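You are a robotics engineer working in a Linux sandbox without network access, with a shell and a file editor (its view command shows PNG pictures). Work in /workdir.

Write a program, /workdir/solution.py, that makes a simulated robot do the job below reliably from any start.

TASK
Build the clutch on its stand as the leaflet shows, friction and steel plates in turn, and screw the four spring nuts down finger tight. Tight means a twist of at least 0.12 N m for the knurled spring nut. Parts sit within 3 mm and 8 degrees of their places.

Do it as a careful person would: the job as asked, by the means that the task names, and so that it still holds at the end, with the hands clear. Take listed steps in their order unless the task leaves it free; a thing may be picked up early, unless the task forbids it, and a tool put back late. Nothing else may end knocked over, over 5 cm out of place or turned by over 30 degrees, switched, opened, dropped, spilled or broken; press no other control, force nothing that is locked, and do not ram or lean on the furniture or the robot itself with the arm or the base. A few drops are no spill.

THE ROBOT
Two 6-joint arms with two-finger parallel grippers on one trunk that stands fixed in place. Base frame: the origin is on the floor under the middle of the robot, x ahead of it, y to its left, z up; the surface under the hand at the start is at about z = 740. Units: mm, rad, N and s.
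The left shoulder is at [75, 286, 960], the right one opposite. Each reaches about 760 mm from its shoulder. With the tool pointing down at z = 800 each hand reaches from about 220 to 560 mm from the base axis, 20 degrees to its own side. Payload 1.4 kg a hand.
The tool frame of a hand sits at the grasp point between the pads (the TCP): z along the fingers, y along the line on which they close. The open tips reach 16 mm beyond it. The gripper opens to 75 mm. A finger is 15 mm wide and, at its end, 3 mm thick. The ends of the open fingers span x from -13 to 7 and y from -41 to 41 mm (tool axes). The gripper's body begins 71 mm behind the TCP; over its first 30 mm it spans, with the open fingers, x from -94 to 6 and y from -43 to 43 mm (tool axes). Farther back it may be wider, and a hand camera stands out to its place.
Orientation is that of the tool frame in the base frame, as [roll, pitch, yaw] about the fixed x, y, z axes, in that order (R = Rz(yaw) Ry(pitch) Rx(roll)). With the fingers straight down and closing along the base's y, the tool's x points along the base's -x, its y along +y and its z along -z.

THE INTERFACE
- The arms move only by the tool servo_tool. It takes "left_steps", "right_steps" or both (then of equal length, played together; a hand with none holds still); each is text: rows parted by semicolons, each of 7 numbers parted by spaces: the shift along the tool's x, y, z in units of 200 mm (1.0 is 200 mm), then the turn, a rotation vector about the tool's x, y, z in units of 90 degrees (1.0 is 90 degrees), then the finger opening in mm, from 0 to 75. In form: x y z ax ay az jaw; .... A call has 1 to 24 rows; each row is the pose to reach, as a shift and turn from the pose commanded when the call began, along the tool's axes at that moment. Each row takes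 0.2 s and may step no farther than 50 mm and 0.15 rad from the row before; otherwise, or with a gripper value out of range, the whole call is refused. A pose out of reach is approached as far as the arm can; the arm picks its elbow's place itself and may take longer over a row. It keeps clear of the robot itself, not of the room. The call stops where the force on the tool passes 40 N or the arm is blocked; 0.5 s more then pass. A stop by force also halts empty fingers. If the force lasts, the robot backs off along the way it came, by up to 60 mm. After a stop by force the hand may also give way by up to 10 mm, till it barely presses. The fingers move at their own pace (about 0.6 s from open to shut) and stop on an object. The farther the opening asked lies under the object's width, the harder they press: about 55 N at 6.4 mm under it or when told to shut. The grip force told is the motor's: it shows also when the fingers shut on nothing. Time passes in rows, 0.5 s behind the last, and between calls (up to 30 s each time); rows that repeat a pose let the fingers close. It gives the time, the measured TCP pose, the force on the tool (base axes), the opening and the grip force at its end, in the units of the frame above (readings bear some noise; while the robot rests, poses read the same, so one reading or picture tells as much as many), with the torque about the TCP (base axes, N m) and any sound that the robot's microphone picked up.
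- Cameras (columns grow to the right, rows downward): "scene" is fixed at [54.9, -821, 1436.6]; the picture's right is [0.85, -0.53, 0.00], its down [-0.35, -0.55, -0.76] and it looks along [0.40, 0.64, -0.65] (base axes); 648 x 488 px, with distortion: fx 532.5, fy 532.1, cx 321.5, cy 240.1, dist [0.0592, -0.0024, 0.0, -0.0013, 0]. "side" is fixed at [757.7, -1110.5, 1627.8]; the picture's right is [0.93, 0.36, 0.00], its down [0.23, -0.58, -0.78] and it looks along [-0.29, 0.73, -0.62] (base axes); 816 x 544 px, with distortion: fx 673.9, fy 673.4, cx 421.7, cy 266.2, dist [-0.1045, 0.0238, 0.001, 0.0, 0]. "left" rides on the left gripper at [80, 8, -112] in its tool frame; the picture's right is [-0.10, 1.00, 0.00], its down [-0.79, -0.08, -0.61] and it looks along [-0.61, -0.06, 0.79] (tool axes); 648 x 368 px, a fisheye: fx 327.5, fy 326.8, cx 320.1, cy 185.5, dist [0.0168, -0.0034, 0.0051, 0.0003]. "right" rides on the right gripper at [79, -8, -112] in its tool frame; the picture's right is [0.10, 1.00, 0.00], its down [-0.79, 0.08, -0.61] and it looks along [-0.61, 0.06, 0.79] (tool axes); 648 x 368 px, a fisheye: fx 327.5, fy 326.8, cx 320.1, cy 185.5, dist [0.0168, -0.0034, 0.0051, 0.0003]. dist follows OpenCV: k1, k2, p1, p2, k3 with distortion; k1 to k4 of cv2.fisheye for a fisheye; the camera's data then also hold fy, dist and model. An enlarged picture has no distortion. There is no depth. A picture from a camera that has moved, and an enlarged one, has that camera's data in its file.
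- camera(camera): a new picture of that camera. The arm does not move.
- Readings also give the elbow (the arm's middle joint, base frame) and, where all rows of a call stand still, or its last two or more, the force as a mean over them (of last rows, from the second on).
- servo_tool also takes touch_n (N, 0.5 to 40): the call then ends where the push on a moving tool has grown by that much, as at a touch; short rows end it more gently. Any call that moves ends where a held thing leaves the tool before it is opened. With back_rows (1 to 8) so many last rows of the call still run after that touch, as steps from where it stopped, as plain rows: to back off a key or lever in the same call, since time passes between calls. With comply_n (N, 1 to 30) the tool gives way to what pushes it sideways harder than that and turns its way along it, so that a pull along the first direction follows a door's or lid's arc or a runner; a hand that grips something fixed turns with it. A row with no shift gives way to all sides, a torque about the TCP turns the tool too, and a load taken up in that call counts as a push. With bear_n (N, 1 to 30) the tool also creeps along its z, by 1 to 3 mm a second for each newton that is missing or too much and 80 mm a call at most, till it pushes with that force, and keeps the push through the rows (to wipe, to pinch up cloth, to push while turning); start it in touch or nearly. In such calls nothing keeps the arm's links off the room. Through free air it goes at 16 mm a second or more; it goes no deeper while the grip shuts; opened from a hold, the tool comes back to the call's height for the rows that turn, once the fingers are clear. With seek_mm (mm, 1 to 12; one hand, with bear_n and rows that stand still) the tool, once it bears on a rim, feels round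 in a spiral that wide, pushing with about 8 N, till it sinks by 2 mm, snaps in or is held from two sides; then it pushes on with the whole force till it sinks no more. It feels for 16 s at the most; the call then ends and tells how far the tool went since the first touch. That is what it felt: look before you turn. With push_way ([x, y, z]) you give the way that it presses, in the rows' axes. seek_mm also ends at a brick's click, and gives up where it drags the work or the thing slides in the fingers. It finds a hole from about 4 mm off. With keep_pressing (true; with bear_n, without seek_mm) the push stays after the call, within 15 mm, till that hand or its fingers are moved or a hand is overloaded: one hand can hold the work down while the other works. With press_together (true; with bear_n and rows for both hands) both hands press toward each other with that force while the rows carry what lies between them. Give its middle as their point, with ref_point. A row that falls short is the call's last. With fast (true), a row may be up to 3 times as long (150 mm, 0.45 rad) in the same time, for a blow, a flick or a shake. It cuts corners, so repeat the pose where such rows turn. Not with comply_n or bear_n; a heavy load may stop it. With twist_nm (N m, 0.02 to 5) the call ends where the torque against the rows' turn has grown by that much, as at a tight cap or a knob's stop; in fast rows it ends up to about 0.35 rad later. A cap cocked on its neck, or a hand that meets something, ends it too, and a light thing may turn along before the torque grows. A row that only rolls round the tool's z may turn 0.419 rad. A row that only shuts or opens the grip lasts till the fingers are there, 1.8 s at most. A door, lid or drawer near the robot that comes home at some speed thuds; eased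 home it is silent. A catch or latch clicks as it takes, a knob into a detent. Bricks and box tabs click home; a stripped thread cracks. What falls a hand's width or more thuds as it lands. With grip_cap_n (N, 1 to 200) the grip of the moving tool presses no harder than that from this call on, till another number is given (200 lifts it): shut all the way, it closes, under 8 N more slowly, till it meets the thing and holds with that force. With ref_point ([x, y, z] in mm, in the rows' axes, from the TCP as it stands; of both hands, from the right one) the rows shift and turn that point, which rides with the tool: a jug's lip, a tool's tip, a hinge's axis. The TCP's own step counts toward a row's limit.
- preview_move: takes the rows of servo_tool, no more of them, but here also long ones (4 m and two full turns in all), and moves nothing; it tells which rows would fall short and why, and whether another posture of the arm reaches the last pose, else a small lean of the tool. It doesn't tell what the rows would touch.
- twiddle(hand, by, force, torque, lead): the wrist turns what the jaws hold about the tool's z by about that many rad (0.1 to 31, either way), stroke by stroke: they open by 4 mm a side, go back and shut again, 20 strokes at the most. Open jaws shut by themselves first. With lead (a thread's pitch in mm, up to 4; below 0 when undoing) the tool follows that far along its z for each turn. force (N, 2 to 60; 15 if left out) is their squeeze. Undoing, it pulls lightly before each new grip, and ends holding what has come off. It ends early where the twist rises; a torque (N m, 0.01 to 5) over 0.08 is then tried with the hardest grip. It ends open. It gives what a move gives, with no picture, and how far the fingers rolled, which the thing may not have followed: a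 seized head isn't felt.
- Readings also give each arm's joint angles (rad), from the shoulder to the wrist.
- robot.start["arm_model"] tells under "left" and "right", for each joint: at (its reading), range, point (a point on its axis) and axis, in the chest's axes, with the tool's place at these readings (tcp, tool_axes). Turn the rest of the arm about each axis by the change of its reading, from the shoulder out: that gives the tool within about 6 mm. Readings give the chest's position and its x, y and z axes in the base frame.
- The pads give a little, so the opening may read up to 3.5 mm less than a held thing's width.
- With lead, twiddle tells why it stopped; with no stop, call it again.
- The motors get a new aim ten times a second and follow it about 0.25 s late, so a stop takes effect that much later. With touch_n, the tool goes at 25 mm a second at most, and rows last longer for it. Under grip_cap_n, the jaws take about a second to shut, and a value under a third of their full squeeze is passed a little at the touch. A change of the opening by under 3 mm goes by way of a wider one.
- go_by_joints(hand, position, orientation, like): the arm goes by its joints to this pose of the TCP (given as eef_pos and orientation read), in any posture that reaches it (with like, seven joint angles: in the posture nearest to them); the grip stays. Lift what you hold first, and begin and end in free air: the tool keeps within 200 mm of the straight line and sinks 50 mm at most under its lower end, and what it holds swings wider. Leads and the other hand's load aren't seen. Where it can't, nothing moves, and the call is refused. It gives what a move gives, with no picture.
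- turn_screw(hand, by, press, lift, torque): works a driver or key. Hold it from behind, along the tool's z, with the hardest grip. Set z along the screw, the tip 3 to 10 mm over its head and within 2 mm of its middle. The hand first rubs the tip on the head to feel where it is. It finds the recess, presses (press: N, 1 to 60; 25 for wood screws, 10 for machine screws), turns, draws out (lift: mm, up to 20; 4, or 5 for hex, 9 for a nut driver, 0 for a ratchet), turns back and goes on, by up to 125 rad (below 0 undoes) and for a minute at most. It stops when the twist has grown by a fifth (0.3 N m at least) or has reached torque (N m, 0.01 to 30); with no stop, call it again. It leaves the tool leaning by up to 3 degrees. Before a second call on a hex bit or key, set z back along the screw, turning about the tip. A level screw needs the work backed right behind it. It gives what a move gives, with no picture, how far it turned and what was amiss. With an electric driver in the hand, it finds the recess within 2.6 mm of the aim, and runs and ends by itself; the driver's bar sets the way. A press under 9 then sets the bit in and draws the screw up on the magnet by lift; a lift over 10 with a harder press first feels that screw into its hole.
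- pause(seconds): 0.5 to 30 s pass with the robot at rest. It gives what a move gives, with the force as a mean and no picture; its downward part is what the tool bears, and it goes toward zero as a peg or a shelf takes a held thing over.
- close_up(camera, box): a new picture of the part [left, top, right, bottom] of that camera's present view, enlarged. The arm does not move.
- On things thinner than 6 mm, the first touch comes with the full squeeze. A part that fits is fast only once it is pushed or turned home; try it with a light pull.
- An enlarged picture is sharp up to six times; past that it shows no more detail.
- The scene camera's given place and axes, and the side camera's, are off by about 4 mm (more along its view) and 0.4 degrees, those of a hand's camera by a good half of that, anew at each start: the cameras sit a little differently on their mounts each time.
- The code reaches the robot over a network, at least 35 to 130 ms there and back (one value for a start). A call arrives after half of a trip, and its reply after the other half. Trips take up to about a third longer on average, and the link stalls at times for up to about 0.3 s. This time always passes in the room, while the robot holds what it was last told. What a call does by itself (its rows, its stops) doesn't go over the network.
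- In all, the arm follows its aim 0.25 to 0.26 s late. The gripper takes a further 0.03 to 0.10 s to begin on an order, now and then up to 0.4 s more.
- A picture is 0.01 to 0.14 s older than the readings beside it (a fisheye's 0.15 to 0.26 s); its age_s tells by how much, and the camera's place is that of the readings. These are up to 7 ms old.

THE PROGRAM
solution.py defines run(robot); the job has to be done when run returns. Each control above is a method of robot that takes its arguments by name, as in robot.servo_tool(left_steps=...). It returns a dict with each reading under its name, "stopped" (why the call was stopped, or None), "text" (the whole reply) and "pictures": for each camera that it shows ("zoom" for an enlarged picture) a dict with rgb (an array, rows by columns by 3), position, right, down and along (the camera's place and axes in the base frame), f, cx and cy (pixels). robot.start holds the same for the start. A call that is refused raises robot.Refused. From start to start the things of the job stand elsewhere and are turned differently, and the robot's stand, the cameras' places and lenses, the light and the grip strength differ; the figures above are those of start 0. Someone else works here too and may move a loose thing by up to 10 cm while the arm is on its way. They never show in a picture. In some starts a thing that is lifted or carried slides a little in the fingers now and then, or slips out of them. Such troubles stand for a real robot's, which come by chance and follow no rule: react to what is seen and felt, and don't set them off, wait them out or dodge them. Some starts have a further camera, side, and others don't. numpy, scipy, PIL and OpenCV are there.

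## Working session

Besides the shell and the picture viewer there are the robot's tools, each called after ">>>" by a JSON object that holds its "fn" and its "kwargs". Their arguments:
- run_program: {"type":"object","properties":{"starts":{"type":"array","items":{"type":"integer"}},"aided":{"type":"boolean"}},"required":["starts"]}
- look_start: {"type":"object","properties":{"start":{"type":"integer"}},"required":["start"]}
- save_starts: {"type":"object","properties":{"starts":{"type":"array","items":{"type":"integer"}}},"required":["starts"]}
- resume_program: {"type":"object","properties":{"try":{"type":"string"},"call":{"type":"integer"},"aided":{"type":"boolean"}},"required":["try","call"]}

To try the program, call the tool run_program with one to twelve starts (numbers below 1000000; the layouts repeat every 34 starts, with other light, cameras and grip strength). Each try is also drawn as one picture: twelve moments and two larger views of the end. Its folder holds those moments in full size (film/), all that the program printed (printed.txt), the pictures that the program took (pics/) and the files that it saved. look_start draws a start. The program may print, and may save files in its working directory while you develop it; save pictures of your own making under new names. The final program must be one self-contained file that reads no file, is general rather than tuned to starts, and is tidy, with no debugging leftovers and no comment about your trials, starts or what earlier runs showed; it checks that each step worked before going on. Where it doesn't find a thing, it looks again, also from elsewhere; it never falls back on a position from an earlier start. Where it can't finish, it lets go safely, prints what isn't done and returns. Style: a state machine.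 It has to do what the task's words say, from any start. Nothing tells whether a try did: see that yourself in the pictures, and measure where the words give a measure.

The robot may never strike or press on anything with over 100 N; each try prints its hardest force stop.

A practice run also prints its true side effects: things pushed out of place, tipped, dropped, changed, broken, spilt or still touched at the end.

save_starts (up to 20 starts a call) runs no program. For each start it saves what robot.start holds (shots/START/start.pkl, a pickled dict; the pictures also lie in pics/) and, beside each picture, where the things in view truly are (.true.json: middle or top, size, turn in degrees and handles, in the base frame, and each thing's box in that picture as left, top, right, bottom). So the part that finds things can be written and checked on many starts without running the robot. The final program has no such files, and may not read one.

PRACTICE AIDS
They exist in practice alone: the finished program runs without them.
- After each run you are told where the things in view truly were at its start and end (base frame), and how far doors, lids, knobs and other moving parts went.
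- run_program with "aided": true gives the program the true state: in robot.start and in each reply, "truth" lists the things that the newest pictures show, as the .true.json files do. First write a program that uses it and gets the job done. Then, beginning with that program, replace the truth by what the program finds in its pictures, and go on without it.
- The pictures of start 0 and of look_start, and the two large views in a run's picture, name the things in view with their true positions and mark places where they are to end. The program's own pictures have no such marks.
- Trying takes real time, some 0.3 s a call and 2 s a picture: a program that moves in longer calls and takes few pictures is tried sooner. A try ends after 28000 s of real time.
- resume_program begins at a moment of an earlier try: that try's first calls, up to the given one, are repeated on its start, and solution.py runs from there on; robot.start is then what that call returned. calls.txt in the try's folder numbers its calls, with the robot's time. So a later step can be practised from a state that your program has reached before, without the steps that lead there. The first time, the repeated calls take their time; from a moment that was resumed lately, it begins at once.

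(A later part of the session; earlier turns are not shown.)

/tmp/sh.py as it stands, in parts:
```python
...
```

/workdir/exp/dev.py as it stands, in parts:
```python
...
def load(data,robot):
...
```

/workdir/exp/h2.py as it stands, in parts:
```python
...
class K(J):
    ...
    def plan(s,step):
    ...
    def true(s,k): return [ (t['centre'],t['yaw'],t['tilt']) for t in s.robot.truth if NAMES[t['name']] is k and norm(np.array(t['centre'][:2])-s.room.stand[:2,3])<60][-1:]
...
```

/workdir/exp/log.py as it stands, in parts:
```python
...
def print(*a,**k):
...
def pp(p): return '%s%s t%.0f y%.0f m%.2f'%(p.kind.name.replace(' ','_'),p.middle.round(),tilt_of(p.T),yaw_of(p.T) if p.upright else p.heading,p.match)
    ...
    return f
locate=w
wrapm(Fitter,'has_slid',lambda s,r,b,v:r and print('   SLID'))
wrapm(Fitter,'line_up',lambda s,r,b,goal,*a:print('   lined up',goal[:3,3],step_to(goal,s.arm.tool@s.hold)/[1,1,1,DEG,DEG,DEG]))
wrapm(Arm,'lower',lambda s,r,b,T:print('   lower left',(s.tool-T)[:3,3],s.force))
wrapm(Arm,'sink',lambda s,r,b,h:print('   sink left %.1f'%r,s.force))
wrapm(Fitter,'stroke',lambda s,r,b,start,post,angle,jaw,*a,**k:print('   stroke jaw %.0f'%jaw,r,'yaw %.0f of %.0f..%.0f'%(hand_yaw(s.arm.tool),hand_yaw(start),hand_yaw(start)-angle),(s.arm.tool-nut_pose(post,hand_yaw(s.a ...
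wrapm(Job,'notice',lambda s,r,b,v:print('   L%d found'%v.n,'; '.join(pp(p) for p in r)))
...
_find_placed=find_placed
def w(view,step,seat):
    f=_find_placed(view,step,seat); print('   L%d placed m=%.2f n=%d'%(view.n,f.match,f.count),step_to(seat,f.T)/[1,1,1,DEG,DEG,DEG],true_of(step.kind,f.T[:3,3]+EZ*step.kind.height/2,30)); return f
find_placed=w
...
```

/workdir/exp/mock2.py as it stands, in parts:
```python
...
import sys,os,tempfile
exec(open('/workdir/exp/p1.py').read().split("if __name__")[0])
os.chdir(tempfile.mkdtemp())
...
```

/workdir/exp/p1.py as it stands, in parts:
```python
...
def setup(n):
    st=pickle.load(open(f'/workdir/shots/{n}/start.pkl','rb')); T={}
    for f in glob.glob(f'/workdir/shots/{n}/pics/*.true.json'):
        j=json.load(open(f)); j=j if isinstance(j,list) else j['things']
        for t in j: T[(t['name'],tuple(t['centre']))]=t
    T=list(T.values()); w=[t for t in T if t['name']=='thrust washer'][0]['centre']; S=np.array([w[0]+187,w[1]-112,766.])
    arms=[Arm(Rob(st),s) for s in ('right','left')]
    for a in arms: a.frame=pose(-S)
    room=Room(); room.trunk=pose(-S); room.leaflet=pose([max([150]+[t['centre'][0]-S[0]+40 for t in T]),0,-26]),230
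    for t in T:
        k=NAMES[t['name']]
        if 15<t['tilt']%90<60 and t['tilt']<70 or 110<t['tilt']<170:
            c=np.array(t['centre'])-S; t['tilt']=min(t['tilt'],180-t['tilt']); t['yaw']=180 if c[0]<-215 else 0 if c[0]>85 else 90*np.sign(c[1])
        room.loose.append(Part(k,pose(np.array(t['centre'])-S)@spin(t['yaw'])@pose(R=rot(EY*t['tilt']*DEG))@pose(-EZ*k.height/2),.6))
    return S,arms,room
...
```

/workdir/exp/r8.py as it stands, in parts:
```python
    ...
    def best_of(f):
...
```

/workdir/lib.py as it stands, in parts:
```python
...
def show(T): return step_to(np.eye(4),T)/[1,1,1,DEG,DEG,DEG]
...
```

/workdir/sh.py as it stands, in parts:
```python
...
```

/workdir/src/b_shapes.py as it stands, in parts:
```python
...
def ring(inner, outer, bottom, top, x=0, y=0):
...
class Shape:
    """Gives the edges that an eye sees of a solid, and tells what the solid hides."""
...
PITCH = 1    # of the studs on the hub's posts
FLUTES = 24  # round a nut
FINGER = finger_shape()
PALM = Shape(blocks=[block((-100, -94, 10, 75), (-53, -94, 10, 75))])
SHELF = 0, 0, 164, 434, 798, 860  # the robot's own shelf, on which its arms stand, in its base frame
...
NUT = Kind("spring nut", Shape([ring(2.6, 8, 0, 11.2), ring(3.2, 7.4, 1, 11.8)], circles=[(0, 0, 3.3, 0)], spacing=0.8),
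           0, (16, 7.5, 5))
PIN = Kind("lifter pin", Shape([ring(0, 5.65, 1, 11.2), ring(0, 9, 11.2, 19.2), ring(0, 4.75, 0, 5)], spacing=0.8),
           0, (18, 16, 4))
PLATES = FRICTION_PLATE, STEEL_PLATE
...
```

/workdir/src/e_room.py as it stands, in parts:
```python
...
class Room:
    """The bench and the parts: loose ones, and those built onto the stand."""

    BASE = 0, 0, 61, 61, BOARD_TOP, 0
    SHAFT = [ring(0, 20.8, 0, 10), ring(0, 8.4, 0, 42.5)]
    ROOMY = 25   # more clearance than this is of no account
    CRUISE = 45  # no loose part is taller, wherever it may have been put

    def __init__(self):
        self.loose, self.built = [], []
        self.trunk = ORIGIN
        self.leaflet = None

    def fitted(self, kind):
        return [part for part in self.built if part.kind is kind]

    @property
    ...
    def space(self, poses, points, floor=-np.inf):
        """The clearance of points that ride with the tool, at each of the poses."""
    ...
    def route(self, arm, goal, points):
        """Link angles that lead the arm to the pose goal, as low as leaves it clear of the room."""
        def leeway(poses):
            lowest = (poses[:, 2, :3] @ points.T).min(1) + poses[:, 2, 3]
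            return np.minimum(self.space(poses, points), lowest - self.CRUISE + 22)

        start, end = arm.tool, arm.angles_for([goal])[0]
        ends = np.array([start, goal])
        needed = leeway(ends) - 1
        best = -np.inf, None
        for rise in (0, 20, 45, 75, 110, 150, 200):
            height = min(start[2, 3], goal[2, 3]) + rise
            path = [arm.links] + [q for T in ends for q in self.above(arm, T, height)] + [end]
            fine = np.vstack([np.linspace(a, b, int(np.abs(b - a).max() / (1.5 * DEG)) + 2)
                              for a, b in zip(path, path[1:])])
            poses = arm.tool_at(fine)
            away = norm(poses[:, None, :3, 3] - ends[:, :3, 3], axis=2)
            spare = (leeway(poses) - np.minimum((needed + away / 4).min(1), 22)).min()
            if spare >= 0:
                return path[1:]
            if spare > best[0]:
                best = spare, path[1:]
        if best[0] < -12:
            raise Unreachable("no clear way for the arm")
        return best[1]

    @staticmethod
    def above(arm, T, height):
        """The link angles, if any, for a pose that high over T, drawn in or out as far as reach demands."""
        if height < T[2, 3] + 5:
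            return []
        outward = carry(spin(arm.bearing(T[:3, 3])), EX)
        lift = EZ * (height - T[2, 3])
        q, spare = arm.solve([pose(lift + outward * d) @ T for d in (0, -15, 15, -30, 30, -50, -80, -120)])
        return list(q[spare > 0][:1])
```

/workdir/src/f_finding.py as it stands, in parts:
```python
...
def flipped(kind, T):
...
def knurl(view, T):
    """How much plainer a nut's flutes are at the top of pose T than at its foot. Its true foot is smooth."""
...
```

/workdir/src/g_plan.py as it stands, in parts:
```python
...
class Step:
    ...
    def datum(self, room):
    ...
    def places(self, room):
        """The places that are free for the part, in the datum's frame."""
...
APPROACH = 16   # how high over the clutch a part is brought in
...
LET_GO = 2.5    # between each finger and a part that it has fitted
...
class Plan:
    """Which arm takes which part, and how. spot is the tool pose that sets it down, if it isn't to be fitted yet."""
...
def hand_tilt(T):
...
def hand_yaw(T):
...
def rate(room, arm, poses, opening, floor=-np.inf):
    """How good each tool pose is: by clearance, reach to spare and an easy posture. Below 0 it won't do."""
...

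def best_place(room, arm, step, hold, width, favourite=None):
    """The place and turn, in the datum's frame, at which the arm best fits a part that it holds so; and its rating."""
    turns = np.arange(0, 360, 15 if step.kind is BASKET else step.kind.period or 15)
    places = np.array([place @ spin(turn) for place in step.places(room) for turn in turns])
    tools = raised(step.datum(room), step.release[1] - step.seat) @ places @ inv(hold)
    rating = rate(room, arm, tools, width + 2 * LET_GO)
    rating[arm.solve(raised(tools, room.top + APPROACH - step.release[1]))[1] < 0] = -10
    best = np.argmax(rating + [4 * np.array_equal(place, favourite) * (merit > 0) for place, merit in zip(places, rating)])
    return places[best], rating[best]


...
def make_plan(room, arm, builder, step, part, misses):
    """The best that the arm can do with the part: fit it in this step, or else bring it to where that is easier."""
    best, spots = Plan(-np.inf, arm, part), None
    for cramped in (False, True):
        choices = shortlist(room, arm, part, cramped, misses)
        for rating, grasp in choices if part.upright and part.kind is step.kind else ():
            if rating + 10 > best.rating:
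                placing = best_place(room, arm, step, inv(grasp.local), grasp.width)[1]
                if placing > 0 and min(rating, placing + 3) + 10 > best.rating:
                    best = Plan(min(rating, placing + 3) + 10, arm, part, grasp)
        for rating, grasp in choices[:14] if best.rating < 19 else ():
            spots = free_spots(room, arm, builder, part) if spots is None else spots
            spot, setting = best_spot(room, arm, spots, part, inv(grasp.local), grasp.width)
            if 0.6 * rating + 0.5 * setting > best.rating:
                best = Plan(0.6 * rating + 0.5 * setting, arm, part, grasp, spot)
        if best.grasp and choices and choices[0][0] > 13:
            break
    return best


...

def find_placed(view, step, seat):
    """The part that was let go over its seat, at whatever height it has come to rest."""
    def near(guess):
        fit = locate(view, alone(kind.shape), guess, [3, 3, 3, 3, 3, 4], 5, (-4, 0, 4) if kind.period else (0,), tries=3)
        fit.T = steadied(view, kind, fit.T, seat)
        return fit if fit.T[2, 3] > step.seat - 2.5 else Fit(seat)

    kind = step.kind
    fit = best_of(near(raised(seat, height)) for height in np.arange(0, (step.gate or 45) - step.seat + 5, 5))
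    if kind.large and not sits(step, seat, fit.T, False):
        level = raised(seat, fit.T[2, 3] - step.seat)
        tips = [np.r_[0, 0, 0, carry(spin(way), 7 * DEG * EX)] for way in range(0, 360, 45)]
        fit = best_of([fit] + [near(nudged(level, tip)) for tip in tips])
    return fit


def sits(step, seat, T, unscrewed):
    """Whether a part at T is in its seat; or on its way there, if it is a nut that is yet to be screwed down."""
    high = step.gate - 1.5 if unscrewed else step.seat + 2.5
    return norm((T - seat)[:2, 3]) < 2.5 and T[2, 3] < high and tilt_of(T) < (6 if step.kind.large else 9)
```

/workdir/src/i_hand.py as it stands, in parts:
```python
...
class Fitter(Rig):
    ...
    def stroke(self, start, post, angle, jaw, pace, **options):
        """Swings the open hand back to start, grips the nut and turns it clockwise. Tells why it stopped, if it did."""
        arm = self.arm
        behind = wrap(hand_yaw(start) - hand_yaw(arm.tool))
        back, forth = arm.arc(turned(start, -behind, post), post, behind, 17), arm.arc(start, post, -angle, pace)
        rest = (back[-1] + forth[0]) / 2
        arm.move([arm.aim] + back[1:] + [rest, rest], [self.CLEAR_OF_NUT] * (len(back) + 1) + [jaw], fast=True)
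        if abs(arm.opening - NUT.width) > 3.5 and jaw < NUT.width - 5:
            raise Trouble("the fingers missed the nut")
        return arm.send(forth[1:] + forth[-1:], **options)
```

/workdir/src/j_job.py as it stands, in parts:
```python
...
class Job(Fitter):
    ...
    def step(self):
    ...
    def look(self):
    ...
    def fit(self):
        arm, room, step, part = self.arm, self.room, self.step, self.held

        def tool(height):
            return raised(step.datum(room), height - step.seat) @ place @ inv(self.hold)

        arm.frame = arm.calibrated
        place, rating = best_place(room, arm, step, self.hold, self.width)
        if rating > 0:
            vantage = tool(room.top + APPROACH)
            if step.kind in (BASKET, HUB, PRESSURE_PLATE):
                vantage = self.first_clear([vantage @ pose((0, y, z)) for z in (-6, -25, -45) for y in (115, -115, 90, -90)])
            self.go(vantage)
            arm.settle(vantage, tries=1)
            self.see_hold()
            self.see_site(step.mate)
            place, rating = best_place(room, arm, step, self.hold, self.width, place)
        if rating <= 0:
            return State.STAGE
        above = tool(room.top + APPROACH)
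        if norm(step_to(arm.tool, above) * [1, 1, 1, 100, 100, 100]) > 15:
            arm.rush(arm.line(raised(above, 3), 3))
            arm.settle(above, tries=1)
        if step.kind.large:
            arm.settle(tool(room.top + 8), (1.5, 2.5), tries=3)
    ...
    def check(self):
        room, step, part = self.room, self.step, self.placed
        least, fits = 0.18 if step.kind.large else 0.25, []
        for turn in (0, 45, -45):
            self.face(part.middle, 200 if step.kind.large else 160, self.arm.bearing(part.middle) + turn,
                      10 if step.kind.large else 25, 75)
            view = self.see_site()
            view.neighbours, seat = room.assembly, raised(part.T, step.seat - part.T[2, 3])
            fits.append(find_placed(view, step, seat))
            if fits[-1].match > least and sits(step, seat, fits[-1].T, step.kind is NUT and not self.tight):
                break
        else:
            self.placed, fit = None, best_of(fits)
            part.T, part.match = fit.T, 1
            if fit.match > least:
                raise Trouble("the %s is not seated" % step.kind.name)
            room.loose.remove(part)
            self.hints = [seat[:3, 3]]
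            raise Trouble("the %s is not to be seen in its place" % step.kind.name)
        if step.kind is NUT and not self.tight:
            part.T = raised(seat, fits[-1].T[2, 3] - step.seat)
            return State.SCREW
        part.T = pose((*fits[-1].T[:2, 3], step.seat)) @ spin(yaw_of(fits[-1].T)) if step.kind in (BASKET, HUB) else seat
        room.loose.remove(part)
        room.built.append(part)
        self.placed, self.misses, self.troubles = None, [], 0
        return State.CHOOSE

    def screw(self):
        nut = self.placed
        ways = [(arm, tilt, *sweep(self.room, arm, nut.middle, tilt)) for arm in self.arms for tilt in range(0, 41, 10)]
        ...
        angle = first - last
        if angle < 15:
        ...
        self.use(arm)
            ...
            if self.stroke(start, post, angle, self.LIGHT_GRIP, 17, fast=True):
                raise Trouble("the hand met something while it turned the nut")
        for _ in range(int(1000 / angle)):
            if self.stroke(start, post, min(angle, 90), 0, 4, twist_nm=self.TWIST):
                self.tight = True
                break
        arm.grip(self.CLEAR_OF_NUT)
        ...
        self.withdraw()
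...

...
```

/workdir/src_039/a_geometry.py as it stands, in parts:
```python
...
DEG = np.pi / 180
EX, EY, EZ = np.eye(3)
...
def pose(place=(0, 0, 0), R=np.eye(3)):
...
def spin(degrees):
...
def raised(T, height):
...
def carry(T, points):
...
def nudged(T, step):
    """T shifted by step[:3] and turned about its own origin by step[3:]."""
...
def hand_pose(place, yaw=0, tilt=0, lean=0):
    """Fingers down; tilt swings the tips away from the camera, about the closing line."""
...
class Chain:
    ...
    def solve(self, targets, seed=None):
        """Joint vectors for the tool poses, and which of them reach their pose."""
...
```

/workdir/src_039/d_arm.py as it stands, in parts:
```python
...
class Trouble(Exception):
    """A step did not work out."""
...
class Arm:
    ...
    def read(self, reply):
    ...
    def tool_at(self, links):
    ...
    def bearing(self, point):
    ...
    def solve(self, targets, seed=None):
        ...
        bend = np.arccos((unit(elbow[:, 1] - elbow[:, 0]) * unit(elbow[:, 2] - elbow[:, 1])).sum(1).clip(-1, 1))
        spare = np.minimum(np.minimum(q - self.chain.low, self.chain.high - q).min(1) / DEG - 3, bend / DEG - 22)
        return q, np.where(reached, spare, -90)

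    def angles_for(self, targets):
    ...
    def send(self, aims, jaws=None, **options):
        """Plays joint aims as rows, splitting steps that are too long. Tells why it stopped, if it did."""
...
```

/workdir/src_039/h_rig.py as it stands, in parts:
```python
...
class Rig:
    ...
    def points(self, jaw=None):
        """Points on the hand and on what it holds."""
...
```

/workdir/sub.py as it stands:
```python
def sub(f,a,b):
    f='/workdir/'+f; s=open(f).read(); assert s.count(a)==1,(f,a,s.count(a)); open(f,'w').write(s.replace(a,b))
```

```bash
cd /workdir; cat > /tmp/e2.py <<'P'
from sub import sub
sub('src/g_plan.py', '''def find_placed(view, step, seat):
    """The part that was let go over its seat, at whatever height it has come to rest."""
''','''def find_placed(view, step, seat, unscrewed):
    """The part that was let go over its seat, at whatever height and whichever way up it has come to rest."""
''')
sub('src/g_plan.py', '''        fit = best_of([fit] + [near(nudged(level, tip)) for tip in tips])
    return fit
''','''        fit = best_of([fit] + [near(nudged(level, tip)) for tip in tips])
    elif kind is PIN:
        on_its_head = near(flipped(PIN, raised(fit.T, PIN_STEM)))
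        fit = on_its_head if on_its_head.match > max(0.3, 0.8 * fit.match) else fit
    elif unscrewed and fit.T[2, 3] < step.seat + 4 and knurl(view, fit.T) < -0.3:
        fit.T = flipped(NUT, fit.T)
    return fit
''')
sub('src/b_shapes.py', '''FLUTES = 24  # round a nut
''','''FLUTES = 24  # round a nut
PIN_STEM = 11.2
''')
sub('src/b_shapes.py', '''Shape([ring(0, 5.65, 1, 11.2), ring(0, 9, 11.2, 19.2), ring(0, 4.75, 0, 5)], spacing=0.8),
           0, (18, 16, 4))''','''Shape([ring(0, 5.65, 1, PIN_STEM), ring(0, 9, PIN_STEM, 19.2), ring(0, 4.75, 0, 5)],
                              spacing=0.8), 0, (18, 16, 4))''')
sub('src/j_job.py', '''        least, fits = 0.18 if step.kind.large else 0.25, []
''','''        least, unscrewed, fits = 0.18 if step.kind.large else 0.25, step.kind is NUT and not self.tight, []
''')
sub('src/j_job.py', '''            fits.append(find_placed(view, step, seat))
            if fits[-1].match > least and sits(step, seat, fits[-1].T, step.kind is NUT and not self.tight):''','''            fits.append(find_placed(view, step, seat, unscrewed))
            if fits[-1].match > least and sits(step, seat, fits[-1].T, unscrewed):''')
sub('src/j_job.py', '''        if step.kind is NUT and not self.tight:
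            part.T = raised''','''        if unscrewed:
            part.T = raised''')
sub('src/j_job.py', '''                raise Trouble("the hand met something while it turned the nut")
        for _ in range(int(1000 / angle)):
            if self.stroke(start, post, min(angle, 90), 0, 4, twist_nm=self.TWIST):
''','''                break
        for _ in range(int(1000 / angle)):
            if "torque" in self.stroke(start, post, min(angle, 90), 0, 4, twist_nm=self.TWIST):
''')
sub('src/i_hand.py', '''        """Swings the open hand back to start, grips the nut and turns it clockwise. Tells why it stopped, if it did."""
''','''        """Swings the open hand back to start, grips the nut and turns it clockwise.

        Tells why it stopped early, if it did: the twist has grown, or the pads have slipped off the nut.
        """
''')
sub('src/i_hand.py', '''        return arm.send(forth[1:] + forth[-1:], **options)''','''        stopped = arm.send(forth[1:] + forth[-1:], **options) or ""
        if stopped and "torque" not in stopped and "held thing" not in stopped:
            raise Trouble(stopped)
        return stopped''')
sub('exp/log.py', '''def w(view,step,seat):
    f=_find_placed(view,step,seat);''','''def w(view,step,seat,u):
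    f=_find_placed(view,step,seat,u);''')
sub('exp/log.py', '''locate=w
''','''locate=w
_recognise=recognise
def w(view,room,part,*a):
    s=_recognise(view,room,part,*a); print('   L%d seen'%view.n,s and pp(s),s and s.middle-part.middle); return s
recognise=w
''')
P
python3 /tmp/e2.py; grep -n "^\[\|^[A-Z]" runs/039_start42/log.txt | sed -n '/#8 /,$p' | cut -c1-200 | head -90
```

```text
217:[317] t518 w946 #8 CHOOSE 
218:[317] t518 w946 #8 LOOK right friction_plate[ 13. 360.  -7.] t0 y0 m0.42 r26 yaw 90 tilt 45 w15 TRUE [ 13.  360.   -9.5] y-90 t0
221:[319] t523 w953 #8 SURVEY 
225:[323] t533 w963 #8 CHOOSE 
226:[323] t533 w963 #8 LOOK left friction_plate[ 14. 361.  -7.] t0 y-0 m0.46 r24 yaw -0 tilt 30 w15 TRUE [ 13.  360.   -9.5] y-90 t0
229:[325] t537 w967 #8 CHOOSE 
230:[325] t537 w968 #8 PICK left friction_plate[ 14. 360.  -7.] t0 y0 m0.49 r24 yaw 90 tilt 30 w15 TRUE [ 13.  360.   -9.5] y-90 t0
235:[336] t555 w989 #8 FIT 
236:[336] t555 w989 #8 STAGE 
238:[344] t575 w1015 #8 CHOOSE 
239:[344] t575 w1015 #8 LOOK left friction_plate[-117.  223.  -14.] t0 y-131 m0.49 r27 yaw -41 tilt 30 w15 
242:[346] t577 w1018 #8 CHOOSE 
243:[346] t577 w1018 #8 PICK left friction_plate[-114.  221.  -14.] t0 y3 m0.47 r27 yaw -42 tilt 30 w15 TRUE [-114.   221.   -16.5] y139 t0
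248:[358] t595 w1049 #8 FIT 
249:[358] t595 w1049 #8 STAGE 
251:[366] t610 w1067 #8 CHOOSE 
252:[366] t610 w1067 #8 LOOK left friction_plate[-120.  224.  -14.] t0 y4 m0.47 r27 yaw 4 tilt 30 w15 
255:[368] t613 w1071 #8 CHOOSE 
256:[368] t613 w1071 #8 PICK left friction_plate[-115.  222.  -15.] t0 y4 m0.46 r27 yaw -41 tilt 30 w15 TRUE [-116.   223.   -16.5] y139 t0
261:[381] t634 w1104 #8 FIT 
262:[381] t634 w1104 #8 STAGE 
264:[390] t650 w1126 #8 CHOOSE 
265:[390] t650 w1126 #8 LOOK left friction_plate[-119.  224.  -14.] t0 y3 m0.46 r27 yaw 3 tilt 30 w15 
268:[392] t653 w1129 #8 CHOOSE 
269:[392] t653 w1129 #8 PICK left friction_plate[-114.  222.  -15.] t0 y4 m0.45 r27 yaw 4 tilt 30 w15 TRUE [-115.   222.   -16.5] y138 t0
274:[404] t672 w1155 #8 FIT 
275:[404] t672 w1155 #8 STAGE 
277:[413] t690 w1211 #8 CHOOSE 
278:[413] t690 w1211 #8 LOOK left friction_plate[-120.  224.  -14.] t0 y-42 m0.45 r27 yaw -87 tilt 30 w15 
281:[415] t693 w1225 #8 CHOOSE 
282:[415] t693 w1225 #8 PICK left friction_plate[-117.  224.  -11.] t0 y3 m0.47 r27 yaw 3 tilt 30 w15 TRUE [-116.   222.   -16.5] y93 t0
287:[427] t713 w1278 #8 FIT 
288:[427] t713 w1278 #8 STAGE 
290:[435] t730 w1300 #8 CHOOSE 
291:[435] t730 w1300 #8 LOOK left friction_plate[-119.  224.  -14.] t0 y-41 m0.47 r27 yaw -86 tilt 30 w15 
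294:[437] t732 w1304 #8 CHOOSE 
295:[437] t732 w1304 #8 PICK left friction_plate[-117.  224.  -11.] t0 y4 m0.47 r27 yaw -86 tilt 30 w15 TRUE [-116.   222.   -16.5] y49 t0
300:[450] t753 w1337 #8 FIT 
309:[466] t781 w1381 #8 CHECK 
313:[468] t784 w1388 #9 CHOOSE 
314:[468] t784 w1388 #9 LOOK left pressure_plate[-209.   10.   -6.] t0 y2 m0.56 r26 yaw -88 tilt 45 w35 TRUE [-207.     9.   -15.5] y-89 t0
317:[470] t788 w1397 #9 CHOOSE 
318:[470] t788 w1397 #9 PICK left pressure_plate[-209.   11.   -4.] t0 y1 m0.47 r26 yaw -89 tilt 45 w35 TRUE [-207.     9.   -15.5] y-89 t0
323:[481] t806 w1440 #9 FIT 
333:[501] t835 w1511 #9 CHECK 
337:[503] t838 w1519 #10 CHOOSE 
338:[503] t838 w1519 #10 LOOK left release_bearing[-131.  -92.  -12.] t0 y3 m0.60 r26 yaw -60 tilt 45 w28 TRUE [-129.  -91.  -16.] y83 t0
341:[505] t843 w1531 #10 CHOOSE 
342:[505] t843 w1531 #10 PICK left release_bearing[-124.  -99.  -13.] t0 y4 m0.45 r26 yaw -60 tilt 45 w28 TRUE [-129.  -91.  -16.] y83 t0
347:[517] t862 w1578 #10 FIT 
358:[533] t885 w1637 #10 CHECK 
362:[535] t886 w1642 #11 CHOOSE 
363:[535] t886 w1646 #11 LOOK left spring[-141.   -8.   -5.] t0 y0 m0.59 r27 yaw -60 tilt 30 w15 
366:[537] t894 w1659 #11 CHOOSE 
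367:[537] t894 w1664 #11 PICK left spring[-162.   37.   -6.] t0 y6 m0.69 r27 yaw -60 tilt 30 w15 TRUE [-162.   37.  -16.] y39 t0
372:[550] t920 w1716 #11 FIT 
382:[567] t945 w1799 #11 CHECK 
386:[569] t947 w1805 #12 CHOOSE 
387:[569] t947 w1808 #12 LOOK left spring[-69. -87.  -7.] t0 y2 m0.70 r27 yaw -45 tilt 45 w15 TRUE [-70. -86. -16.] y-26 t0
390:[571] t954 w1820 #12 CHOOSE 
391:[571] t954 w1823 #12 PICK left spring[-70. -85.  -6.] t0 y4 m0.70 r27 yaw -45 tilt 45 w15 TRUE [-70. -86. -16.] y-26 t0
397:[586] t983 w1872 #12 FIT 
407:[601] t1004 w1939 #12 CHECK 
411:[603] t1006 w1943 #13 CHOOSE 
412:[603] t1006 w1948 #13 LOOK right spring[  -8. -133.   -4.] t0 y8 m0.62 r28 yaw 0 tilt 15 w15 TRUE [  -4. -137.  -16.] y-150 t0
415:[606] t1019 w1969 #13 CHOOSE 
416:[606] t1019 w1973 #13 PICK right spring[  -4. -137.   -6.] t0 y-4 m0.70 r28 yaw -0 tilt 15 w15 TRUE [  -4. -137.  -16.] y-150 t0
421:[618] t1042 w2017 #13 FIT 
431:[634] t1063 w2117 #13 CHECK 
435:[636] t1065 w2122 #14 CHOOSE 
436:[636] t1065 w2124 #14 LOOK right spring[-245. -124.  -16.] t0 y2 m0.71 r23 yaw 38 tilt -12 w15 TRUE [-243. -123.  -26.] y-18 t0
439:[638] t1072 w2134 #14 CHOOSE 
440:[638] t1072 w2136 #14 PICK right spring[-245. -124.  -16.] t1 y3 m0.75 r23 yaw 38 tilt -12 w15 TRUE [-243. -123.  -26.] y-18 t0
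442:Pick: the spring is not where it was
443:[641] t1079 w2145 #14 RECOVER 
444:[642] t1082 w2148 #14 CHOOSE 
445:[642] t1082 w2151 #14 LOOK right spring[-245. -124.  -16.] t1 y3 m0.75 r23 yaw -38 tilt -12 w15 TRUE [-243. -123.  -26.] y-18 t0
446:Look: no clear way for the arm
447:[642] t1082 w2151 #14 RECOVER 
448:[643] t1086 w2156 #14 CHOOSE 
449:[643] t1086 w2159 #14 LOOK right spring[-245. -124.  -16.] t1 y3 m0.75 r23 yaw -38 tilt -12 w15 TRUE [-243. -123.  -26.] y-18 t0
450:Look: no clear way for the arm
451:[643] t1086 w2159 #14 RECOVER 
452:[644] t1091 w2165 #14 CHOOSE 
453:[644] t1091 w2167 #14 LOOK right spring[-245. -124.  -16.] t1 y3 m0.75 r23 yaw -38 tilt -12 w15 TRUE [-243. -123.  -26.] y-18 t0
454:Look: no clear way for the arm
455:[644] t1091 w2168 #14 RECOVER 
456:[645] t1096 w2173 #14 CHOOSE 
457:[645] t1096 w2175 #14 LOOK right spring[-245. -124.  -16.] t1 y3 m0.75 r23 yaw -38 tilt -12 w15 TRUE [-243. -123.  -26.] y-18 t0
458:Look: no clear way for the arm
```

```bash
cd /workdir; cat exp/kd.py | head -30; cat > exp/J.py <<'P'
"""dev: load a saved job state offline"""
exec(open('/workdir/lib.py').read())
exec(open('/workdir/exp/dev.py').read())
import __main__,sys,types
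class NoRobot:
    class Refused(Exception): pass
def job(run,call,state='*'):
    f=sorted(glob.glob('/workdir/runs/%s/s%04d_%s.pkl'%(run,call,state)),key=os.path.getmtime)[0]
    return load(open(f,'rb').read(),NoRobot())
P
cat > /tmp/t1.py <<'P'
exec(open('/workdir/exp/J.py').read())
for n in (336,358,381,404,427,450):
    j=job('039_start42',n,'FIT'); a=j.arm; step=j.step
    out=[]
    for fr in (a.frame,a.calibrated):
        a.frame=fr
        for hold in (inv(j.plan.grasp.local),j.hold):
            turns=np.arange(0,360,45); places=np.array([spin(t) for t in turns])
            tools=raised(step.datum(j.room),step.release[1]-step.seat)@places@inv(hold)
            s1=a.solve(tools)[1]; s2=a.solve(raised(tools,j.room.top+APPROACH-step.release[1]))[1]; k=np.minimum(s1,s2).argmax()
            out.append('%.1f/%.1f t%.0f r%.0f'%(s1[k],s2[k],hand_tilt(tools[k]),best_place(j.room,a,step,hold,j.width)[1]))
    print(n,out)
    for tilt in (30,38,45):
        print('  ',tilt,max(a.solve([hand_pose(carry(spin(y),(0,45,40)),y,tilt) for y in range(-180,180,5)])[1]),end='')
    print()
P
python3 /tmp/t1.py
```

```text
exec(open('/workdir/lib.py').read())
def kdata():
    out={}
    for f in sorted(glob.glob('/workdir/runs/03[0-9]_start*/k1.pkl')):
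        d=pickle.load(open(f,'rb')); n=int(f.split('start')[1].split('/')[0])
        for e in d['D']:
            e['rgb']=cv2.imdecode(e['png'],1)
        out[n]=d
    return out
def kview(e): return View(e,e['eye'],[(sh,e['tool']@T) for sh,T in fingers(e['opening'])+alone(PALM)])
NAMES={'bronze bush':BUSH,'clutch basket':BASKET,'thrust washer':WASHER,'clutch hub':HUB,'friction plate':FRICTION_PLATE,'steel plate':STEEL_PLATE,'pressure plate':PRESSURE_PLATE,'release bearing':BEARING,'clutch spring':SPRING,'lifter pin':PIN,'knurled spring nut':NUT}
def rview(d,e):
    B=inv(d['S']); return View(e,B@e['eye'],[(sh,B@e['tool']@T) for sh,T in fingers(e['opening'])+alone(PALM)])
def rtruth(d):
    S0=d['S'][:3,3]-d['off']; return [(NAMES[t['name']],np.array(t['centre'])-S0,t['tilt'],t['yaw']) for t in d['truth']]
336 ['10.9/2.4 t30 r17', '10.6/2.0 t30 r17', '4.5/-6.6 t30 r-10', '4.1/-7.1 t30 r-10']
   30 8.725420708837515   38 28.10003117162288   45 40.243562352583794
358 ['10.9/2.3 t30 r17', '10.2/1.1 t31 r16', '9.8/1.0 t30 r16', '9.1/-0.3 t31 r-10']
   30 8.725420708837515   38 28.10003117162288   45 40.243562352583794
381 ['7.4/-2.5 t30 r-10', '6.4/-4.4 t31 r-10', '4.5/-6.6 t30 r-10', '3.3/-9.1 t31 r-10']
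   30 8.725420708837515   38 28.10003117162288   45 40.243562352583794
404 ['12.5/4.2 t30 r17', '11.8/3.0 t31 r17', '9.8/1.0 t30 r16', '9.0/-0.4 t31 r-10']
   30 8.725420708837515   38 28.10003117162288   45 40.243562352583794
427 ['4.9/-6.0 t30 r-10', '3.6/-8.7 t30 r-10', '4.5/-6.6 t30 r-10', '3.2/-9.4 t30 r-10']
   30 8.725420708837515   38 28.10003117162288   45 40.243562352583794
450 ['11.2/3.1 t30 r17', '10.8/2.3 t31 r17', '9.8/1.0 t30 r16', '9.3/0.1 t31 r16']
   30 8.725420708837515   38 28.10003117162288   45 40.243562352583794
```

```bash
cd /workdir; cat > /tmp/e3.py <<'P'
from sub import sub
sub('src/d_arm.py', '''        spare = np.minimum(np.minimum(q - self.chain.low, self.chain.high - q).min(1) / DEG - 3, bend / DEG - 22)
''','''        spare = np.minimum(np.minimum(q - self.chain.low, self.chain.high - q).min(1) / DEG - 3,
                           np.maximum(bend / DEG - 22, (bend / DEG - 22) / 5))
''')
sub('src/g_plan.py', '''def best_place(room, arm, step, hold, width, favourite=None):''','''def best_place(room, arm, step, hold, width, margin, favourite=None):''')
sub('src/g_plan.py', '''    rating = rate(room, arm, tools, width + 2 * LET_GO)
    rating[arm.solve(raised(tools, room.top + APPROACH - step.release[1]))[1] < 0] = -10
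''','''    spare = arm.solve(raised(tools, room.top + APPROACH - step.release[1]))[1]
    rating = np.where(spare > margin, rate(room, arm, tools, width + 2 * LET_GO) * np.clip(0.5 + spare / 20, 0, 1), -10)
''')
sub('src/g_plan.py', '''    best, spots = Plan(-np.inf, arm, part), None
''','''    best, spots, at_stand = Plan(-np.inf, arm, part), None, copy(arm)
    at_stand.frame = arm.calibrated
''')
sub('src/g_plan.py', "best_place(room, arm, step, inv(grasp.local), grasp.width)[1]", "best_place(room, at_stand, step, inv(grasp.local), grasp.width, 1)[1]")
sub('src/j_job.py', "best_place(room, arm, step, self.hold, self.width)", "best_place(room, arm, step, self.hold, self.width, -1)")
sub('src/j_job.py', "best_place(room, arm, step, self.hold, self.width, place)", "best_place(room, arm, step, self.hold, self.width, -1, place)")
sub('exp/p1.py', "for a in arms: a.frame=pose(-S)", "for a in arms: a.frame=a.calibrated=pose(-S)")
P
python3 /tmp/e3.py; nproc; for n in 1 7 10 16 20 25 26 29; do python3 exp/p1.py $n > /tmp/p$n.txt 2>&1 & done; wait; cat /tmp/p{1,7,10,16,20,25,26,29}.txt | cut -c1-900
```

```text
2
1 [600. -60.] right buR30/27 baR45/27 waR30/27 huR45/26 frL45/26 stR45/26 frL45/24 stR45/26 frL45/22 prR45/26 beR45/25 spR30/27 spR30/27 spR30/27 spR30/27 nuR30/27 nuR30/27 nuR30/27 nuR30/27 piR45/27 38s
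7 [ 600. -160.] right buR30/27 baR30/27 waR30/27 huR30/27 frR45/26 stR30/26 frR45/24 stR45/26 [friction plate l t0 15>15 @-120,240 res0 r20] frR30/27 prR30/27 beR30/27 spR30/27 spR30/26 spR45/25 [spring r t90 45>-30 @-180,-15 res15 r18] spR30/27 nuR30/27 nuR30/27 nuR30/27 nuR30/27 piR45/27 86s
10 [ 600. -160.] right {release bearing [ 86. 103. -12.] r t0 45>45 @-75,-120 res0 r18} buR30/27 baR30/27 waR30/27 huR30/27 frR45/26 stR30/26 frR45/24 stR45/26 [friction plate l t0 15>15 @-120,240 res0 r19] frR30/27 prR30/27 beR30/27 spR30/27 spR30/27 spR30/27 spR30/26 nuR30/27 nuR30/27 nuR30/27 nuR30/27 piR30/27 77s
16 [550. -10.] right buR30/27 baL30/27 waL30/27 huR30/27 frL30/26 stR30/26 frL30/26 stR45/26 frL30/26 prR30/27 beR30/27 spR30/27 spR30/27 spR30/26 spL30/23 nuR30/27 nuR30/27 nuR30/27 nuR30/27 piR30/27 78s
20 [ 600. -260.] right [bush r t90 15>15 @-180,-45 res90 r16] [bush r t90 45>-30 @-105,-195 res15 r19] buR30/27 baR30/27 waR30/27 huR30/27 frR30/27 stR30/26 frR30/25 stR45/26 frR50/22 prR30/27 [release bearing r t27 30>48 @-165,-270 res9 r19] beR30/27 spR30/27 spR30/27 spR30/27 spR30/23 nuR30/27 nuR30/27 nuR30/27 nuR30/27 piR30/27 79s
25 [550. -60.] right buL38/24 baR30/27 waR30/27 huR30/27 frL45/26 stR30/26 frL45/24 stR30/26 frL45/24 prR30/27 beL45/25 spR30/27 spR30/27 spR30/27 spL45/27 nuL30/27 nuL30/27 nuL30/27 nuR30/27 piR30/27 72s
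26 [550. -60.] right buR30/27 baR30/27 waR30/27 huR30/27 frL45/26 stR30/26 frL45/24 stR30/26 frL45/24 prR30/27 beR30/27 spR30/27 spL30/27 spR30/27 spL45/26 nuL30/27 nuL30/27 nuL30/27 nuR30/27 piR30/25 56s
29 [550. -60.] right buR30/27 baR30/27 waR30/27 huR30/27 frL45/26 stR30/26 frL45/24 stR30/26 frL45/24 prR30/27 [release bearing r t35 15>-20 @-165,-270 res0 r19] beR30/26 spL30/27 spR30/27 spR30/27 [spring r t90 45>-30 @-165,-180 res15 r18] spR30/27 nuL30/27 nuL30/27 nuL30/27 nuR30/27 [lifter pin r t180 45>-25 @-165,-180 res110 r14] [lifter pin r t76 45>-30 @-135,-225 res1 r19] piR30/27 71s
```

```bash
cd /workdir; cat > /tmp/t2.py <<'P'
exec(open('/workdir/exp/J.py').read())
j=job('039_start42',642,'LOOK'); a=j.arm; room=j.room
print('tool',show(a.tool),hand_tilt(a.tool),hand_yaw(a.tool),'base',carry(inv(room.trunk),a.tool[:3,3]),'q',a.links/DEG,'lim',a.chain.low/DEG,a.chain.high/DEG)
pts=j.points(75); print('space',room.space(a.tool,pts),room.space(a.tool,j.points()))
def go(goal,jaw=None):
    print('goal',goal[:3,3],hand_tilt(goal),hand_yaw(goal),a.angles_for([goal])[0]/DEG,room.space(goal,pts))
    start,end=a.tool,a.angles_for([goal])[0]; ends=np.array([start,goal])
    for rise in (0,20,45,75,110,150,200):
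        height=min(start[2,3],goal[2,3])+rise
        path=[a.links]+[q for T in ends for q in room.above(a,T,height)]+[end]
        fine=np.vstack([np.linspace(x,y,int(np.abs(y-x).max()/(1.5*DEG))+2) for x,y in zip(path,path[1:])])
        sp=room.space(a.tool_at(fine),pts); print(rise,len(path),sp.min().round(1),sp.argmin(),len(sp),[a.tool_at(q)[:3,3].round() for q in path])
    raise SystemExit
j.go=go; j.look()
P
python3 /tmp/t2.py; ./lg 039_start42 636 642 200; python3 sh.py 039_start42 a 638 641
```

```text
tool [-245.9 -125.9   60.    53.9 -159.8    5.8] -11.864131848540145 37.305973362082845 base [ 210.2 -286.9  821.5] q [ 16.7   6.3 140.6  45.4  94.3 -22.3] lim [-148.  -88.    2.  -88.    2. -118.] [173. 118. 175.  88. 178. 118.]
space [8.7] [8.7]
goal [-232.1 -124.3   59.1] -5.0 -37.50000000000002 [ -5.2   2.8 141.8  41.8  87.3  29.9] [13.6]
0 2 -18.6 11 36 [array([-251., -126.,   59.]), array([-232., -124.,   59.])]
20 4 -18.6 16 46 [array([-251., -126.,   59.]), array([-251., -126.,   79.]), array([-232., -124.,   79.]), array([-232., -124.,   59.])]
45 4 -18.6 21 56 [array([-251., -126.,   59.]), array([-251., -126.,  104.]), array([-232., -124.,  104.]), array([-232., -124.,   59.])]
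75 4 -18.6 26 66 [array([-251., -126.,   59.]), array([-251., -126.,  134.]), array([-232., -124.,  134.]), array([-232., -124.,   59.])]
110 4 -18.6 32 78 [array([-251., -126.,   59.]), array([-251., -126.,  169.]), array([-232., -124.,  169.]), array([-232., -124.,   59.])]
150 4 -18.6 38 90 [array([-251., -126.,   59.]), array([-251., -126.,  209.]), array([-232., -124.,  209.]), array([-232., -124.,   59.])]
200 2 -18.6 11 36 [array([-251., -126.,   59.]), array([-232., -124.,   59.])]
 L636 see_site<check m=0.29 n=2335 [-0.1 -1. 1.9 0.1 -0.6 0. ]
 mate basket [0.2 -0.4 29.9] [0. -1. 9.5] y-105 t0 hub [0.3 0.2 91. ] [0. 0. 19.8] y1 t0 releas [0.3 0.2 16. ] [1. 1. 47.] y97 t0
 L636 placed m=0.32 n=136 [0.6 -0.1 -0.5 0.6 -1.5 0. ] TRUE [-18. -20. 42.] y-126 t0
[636] t1065 w2124 #14 LOOK right spring[-245. -124. -16.] t0 y2 m0.71 r23 yaw 38 tilt -12 w15 TRUE [-243. -123. -26.] y-18 t0
 L638 look<advance m=0.39 n=201 [-3.6 -0. -1.1 0.1 -0.9 -0.2]
 L638 found spring_nut[-254. -67. -20.] t0 y-2 m0.64; spring[-245. -124. -16.] t1 y3 m0.75
[638] t1072 w2136 #14 PICK right spring[-245. -124. -16.] t1 y3 m0.75 r23 yaw 38 tilt -12 w15 TRUE [-243. -123. -26.] y-18 t0
 L641 part m=0.18 n=264 [3.3 3.6 0.1]
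Pick: the spring is not where it was
[641] t1079 w2145 #14 RECOVER
[642] t1082 w2151 #14 LOOK right spring[-245. -124. -16.] t1 y3 m0.75 r23 yaw -38 tilt -12 w15 TRUE [-243. -123. -26.] y-18 t0
Look: no clear way for the arm
[642] t1082 w2151 #14 RECOVER
```

```bash
cd /workdir; cat > /tmp/e4.py <<'P'
from sub import sub
sub('src/e_room.py', '''        for rise in (0, 20, 45, 75, 110, 150, 200):
            height = min(start[2, 3], goal[2, 3]) + rise
            path = [arm.links] + [q for T in ends for q in self.above(arm, T, height)] + [end]
''','''        for rise, out in self.DETOURS:
            height = min(start[2, 3], goal[2, 3]) + rise
            path = [arm.links] + [q for T in ends for q in self.above(arm, T, height, out)] + [end]
''')
sub('src/e_room.py', '''    def above(arm, T, height):
        """The link angles, if any, for a pose that high over T, drawn in or out as far as reach demands."""
        if height < T[2, 3] + 5:
            return []
        outward = carry(spin(arm.bearing(T[:3, 3])), EX)
        lift = EZ * (height - T[2, 3])
        q, spare = arm.solve([pose(lift + outward * d) @ T for d in (0, -15, 15, -30, 30, -50, -80, -120)])
''','''    def above(arm, T, height, out):
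        """The link angles, if any, for a pose that high over T and that much farther out, or as near as is in reach."""
        if height < T[2, 3] + 5 and not out:
            return []
        outward = carry(spin(arm.bearing(T[:3, 3])), EX)
        lift = EZ * max(height - T[2, 3], 0)
        q, spare = arm.solve([pose(lift + outward * (out + d)) @ T for d in (0, -15, 15, -30, 30, -50, -80, -120)])
''')
sub('src/e_room.py', '''    CRUISE = 45  # no loose part is taller, wherever it may have been put
''','''    CRUISE = 45  # no loose part is taller, wherever it may have been put
    DETOURS = [(up, 0) for up in (0, 20, 45, 75, 110, 150, 200)] + [(up, out) for out in (50, 110) for up in (30, 90, 160)]
''')
P
python3 /tmp/e4.py; cat > /tmp/t2.py <<'P'
exec(open('/workdir/exp/J.py').read())
j=job('039_start42',642,'LOOK'); a=j.arm; room=j.room
def rush(path,jaw):
    print([a.tool_at(q)[:3,3].round() for q in path]); raise SystemExit
a.rush=rush; j.look()
P
python3 /tmp/t2.py
```

```text
[array([-201., -121.,   89.]), array([-182., -120.,   89.]), array([-232., -124.,   59.])]
```

View /workdir/v/a.png

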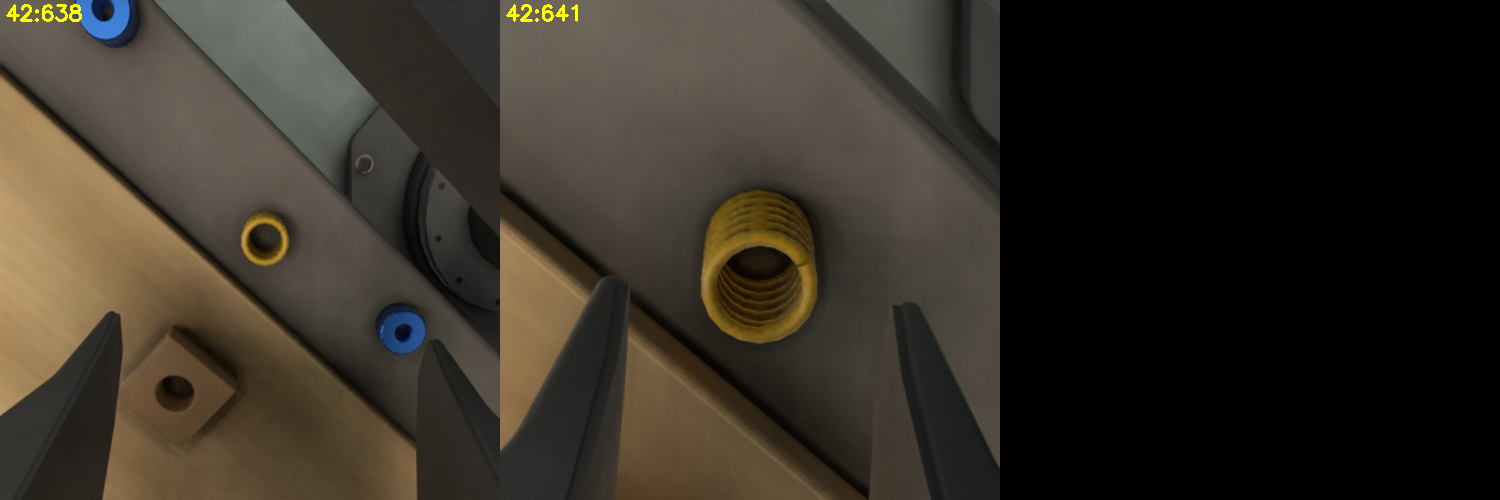

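```bash
cd /workdir; grep -n "^\[\|^[A-Z]\|known" runs/039_start67/log.txt | cut -c1-330 | head -50; ./st 039_start67 | cut -c1-600
```

```text
1:[0] t0 w0 #0 PREPARE 
3:[28] t35 w59 #0 SURVEY 
20:   known thrust_washer[-188.  113.   -8.] t0 y0 m0.72; spring[-92. -14.  -6.] t0 y-4 m0.71; steel_plate[  13. -360.   -6.] t0 y-0 m0.69; steel_plate[-145. -360.   -6.] t0 y-0 m0.68; spring[-215.  -53.   -6.] t0 y-0 m0.68; lifter_pin[-256.  310.  -17.] t0 y-1 m0.67; spring_nut[ -62. -148.  -10.] t0 y4 m0.67; spring_nut[ 13.  8
21:[45] t55 w120 #0 CHOOSE 
22:Choose: no bush is seen within reach
23:[45] t55 w120 #0 SURVEY 
60:   known lifter_pin[-104. -237.   -7.] t0 y5 m0.73; thrust_washer[-188.  113.   -8.] t0 y0 m0.72; spring[-92. -14.  -6.] t0 y-4 m0.71; spring[-238.   75.  -16.] t0 y0 m0.70; spring[-173. -134.   -6.] t0 y-3 m0.70; spring[-215.  -53.   -6.] t0 y-7 m0.70; spring_nut[ 14.  89. -10.] t0 y-3 m0.68; spring_nut[-111. -144.   -6.] t2
61:[82] t132 w272 #0 CHOOSE 
62:Choose: no bush is seen within reach
63:[82] t132 w272 #0 SURVEY 
100:   known lifter_pin[-104. -237.   -7.] t0 y-7 m0.73; thrust_washer[-188.  113.   -8.] t0 y4 m0.72; spring[-92. -14.  -6.] t0 y-4 m0.71; spring[-173. -134.   -6.] t0 y-2 m0.71; spring[-238.   75.  -16.] t0 y0 m0.70; spring[-215.  -53.   -6.] t0 y-1 m0.70; spring_nut[-111. -144.   -6.] t23 y139 m0.68; spring_nut[ -62. -148.  -
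101:[119] t198 w458 #0 CHOOSE 
102:Choose: no bush is seen within reach
103:[119] t198 w458 #0 SURVEY 
140:   known lifter_pin[-104. -237.   -7.] t0 y-7 m0.73; thrust_washer[-188.  113.   -8.] t0 y4 m0.72; spring[-92. -14.  -6.] t0 y-4 m0.71; spring[-173. -134.   -6.] t0 y-3 m0.70; spring[-238.   75.  -16.] t0 y0 m0.70; spring[-215.  -53.   -6.] t0 y-1 m0.70; spring_nut[ 14.  89. -10.] t0 y-2 m0.68; spring_nut[-111. -144.   -6.] 
141:[156] t255 w580 #0 CHOOSE 
142:Choose: no bush is seen within reach
143:[156] t255 w580 #0 SURVEY 
180:   known lifter_pin[-104. -237.   -7.] t0 y-7 m0.73; thrust_washer[-188.  113.   -9.] t0 y-2 m0.72; spring[-92. -14.  -6.] t0 y-4 m0.71; spring[-238.   74.  -17.] t0 y1 m0.70; spring[-215.  -53.   -6.] t0 y4 m0.70; spring[-173. -134.   -6.] t0 y-2 m0.68; spring_nut[ 14.  89. -10.] t0 y-3 m0.68; spring_nut[-111. -144.   -6.] 
181:[193] t316 w692 #0 CHOOSE 
182:Choose: no bush is seen within reach
183:[193] t316 w692 #0 FINISH 
184:Not fitted: bush, basket, thrust washer, hub, friction plate, steel plate, friction plate, steel plate, friction plate, pressure plate, release bearing, spring, spring, spring, spring, spring nut, spring nut, spring nut, spring nut, lifter pin.
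185:END built 0 calls 194 t 318 wall 695 cpu 130
== 039_start67
[45] #0 Choose: no bush is seen within reach; [82] #0 Choose: no bush is seen within reach; [119] #0 Choose: no bush is seen within reach; [156] #0 Choose: no bush is seen within reach; [193] #0 Choose: no bush is seen within reach; [193] #0 Not fitted: bush, basket, thrust washer, hub, friction plate, steel plate, friction plate, steel plate, fricti; [193] #0 END built 0 calls 194 t 318 wall 695 cpu 130
```

```bash
cd /workdir; sed -n '20p;60p' runs/039_start67/log.txt | tr ';' '\n' | grep -i "bush\|pin"; python3 - <<'P'
import json,glob
T={}
for f in glob.glob('/workdir/shots/33/pics/*.true.json'):
    for t in json.load(open(f))['things']: T[(t['name'],tuple(t['centre']))]=t
for t in T.values():
    if t['name'] in('bronze bush','thrust washer','lifter pin'): print(t)
P
python3 exp/p1.py 33 5 8 | cut -c1-900; python3 sh.py 039_start67 a 37 39 41 43
```

```text
 lifter_pin[-256.  310.  -17.] t0 y-1 m0.67
 lifter_pin[-105. -238.   -7.] t0 y9 m0.61
   known lifter_pin[-104. -237.   -7.] t0 y5 m0.73
 lifter_pin[-256.  310.  -17.] t0 y-1 m0.67
{'name': 'bronze bush', 'centre': [195.0, 150.0, 749.0], 'size': [24.0, 24.0, 18.0], 'yaw': -71.0, 'tilt': 0, 'foot_top_z': [740.0, 758.0], 'box': [338, -91, 368, -64]}
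{'name': 'thrust washer', 'centre': [263.0, -48.0, 758.0], 'size': [32.0, 32.0, 2.0], 'yaw': -90.0, 'tilt': 0, 'foot_top_z': [757.0, 759.0], 'box': [145, 4, 180, 40]}
{'name': 'lifter pin', 'centre': [345.0, -398.0, 760.0], 'size': [18.0, 18.0, 20.0], 'yaw': -66.0, 'tilt': 0, 'foot_top_z': [750.0, 770.0], 'box': [-2, 129, 12, 143]}
33 [ 450. -160.] right buR-12/26 baR15/28 waR15/28 huR15/28 frR15/27 stR30/26 frR30/27 stR30/26 frR45/26 prR15/28 beR15/28 spL30/27 spR-0/27 spR15/27 spR-0/24 nuR15/28 nuR15/28 nuR15/28 nuR15/28 piR15/28 16s
5 [ 450. -160.] right buR15/28 baR15/28 waR15/28 huR15/27 frR15/27 stR30/26 frR30/27 stR30/26 frR45/26 prR15/28 [release bearing r t45 -12>-25 @-90,-270 res32 r17] beR15/28 spR15/28 spR15/28 spR-0/25 [spring r t90 -12>15 @-90,-270 res90 r11] [spring r t90 45>-30 @-60,-225 res15 r19] spR15/28 nuR15/28 nuR15/28 nuR15/28 nuR15/28 piR15/28 22s
8 [ 450. -160.] right [bush l t90 30>15 @-135,120 res90 r15] [bush r t90 45>-30 @-90,-255 res15 r18] buR15/28 baR15/28 waR15/28 huR15/27 frR15/27 stR30/26 frR30/27 stR30/26 frR45/26 prR15/27 beR15/28 spR15/28 spR15/28 spR15/28 spL50/22 nuR15/28 nuR15/28 nuR15/28 nuR15/28 piR15/28 18s[ WARN:0@0.008] global loadsave.cpp:275 findDecoder imread_('/workdir/runs/039_start67/L0037.jpg'): can't open/read file: check file path/integrity
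Traceback (most recent call last):
  File "/workdir/sh.py", line 7, in <module>
    im=cv2.imread('/workdir/runs/%s/L%04d.jpg'%(r,int(n))); h,w=im.shape[:2]; s=500/max(h,w)
                                                                ^^^^^^^^
AttributeError: 'NoneType' object has no attribute 'shape'
```

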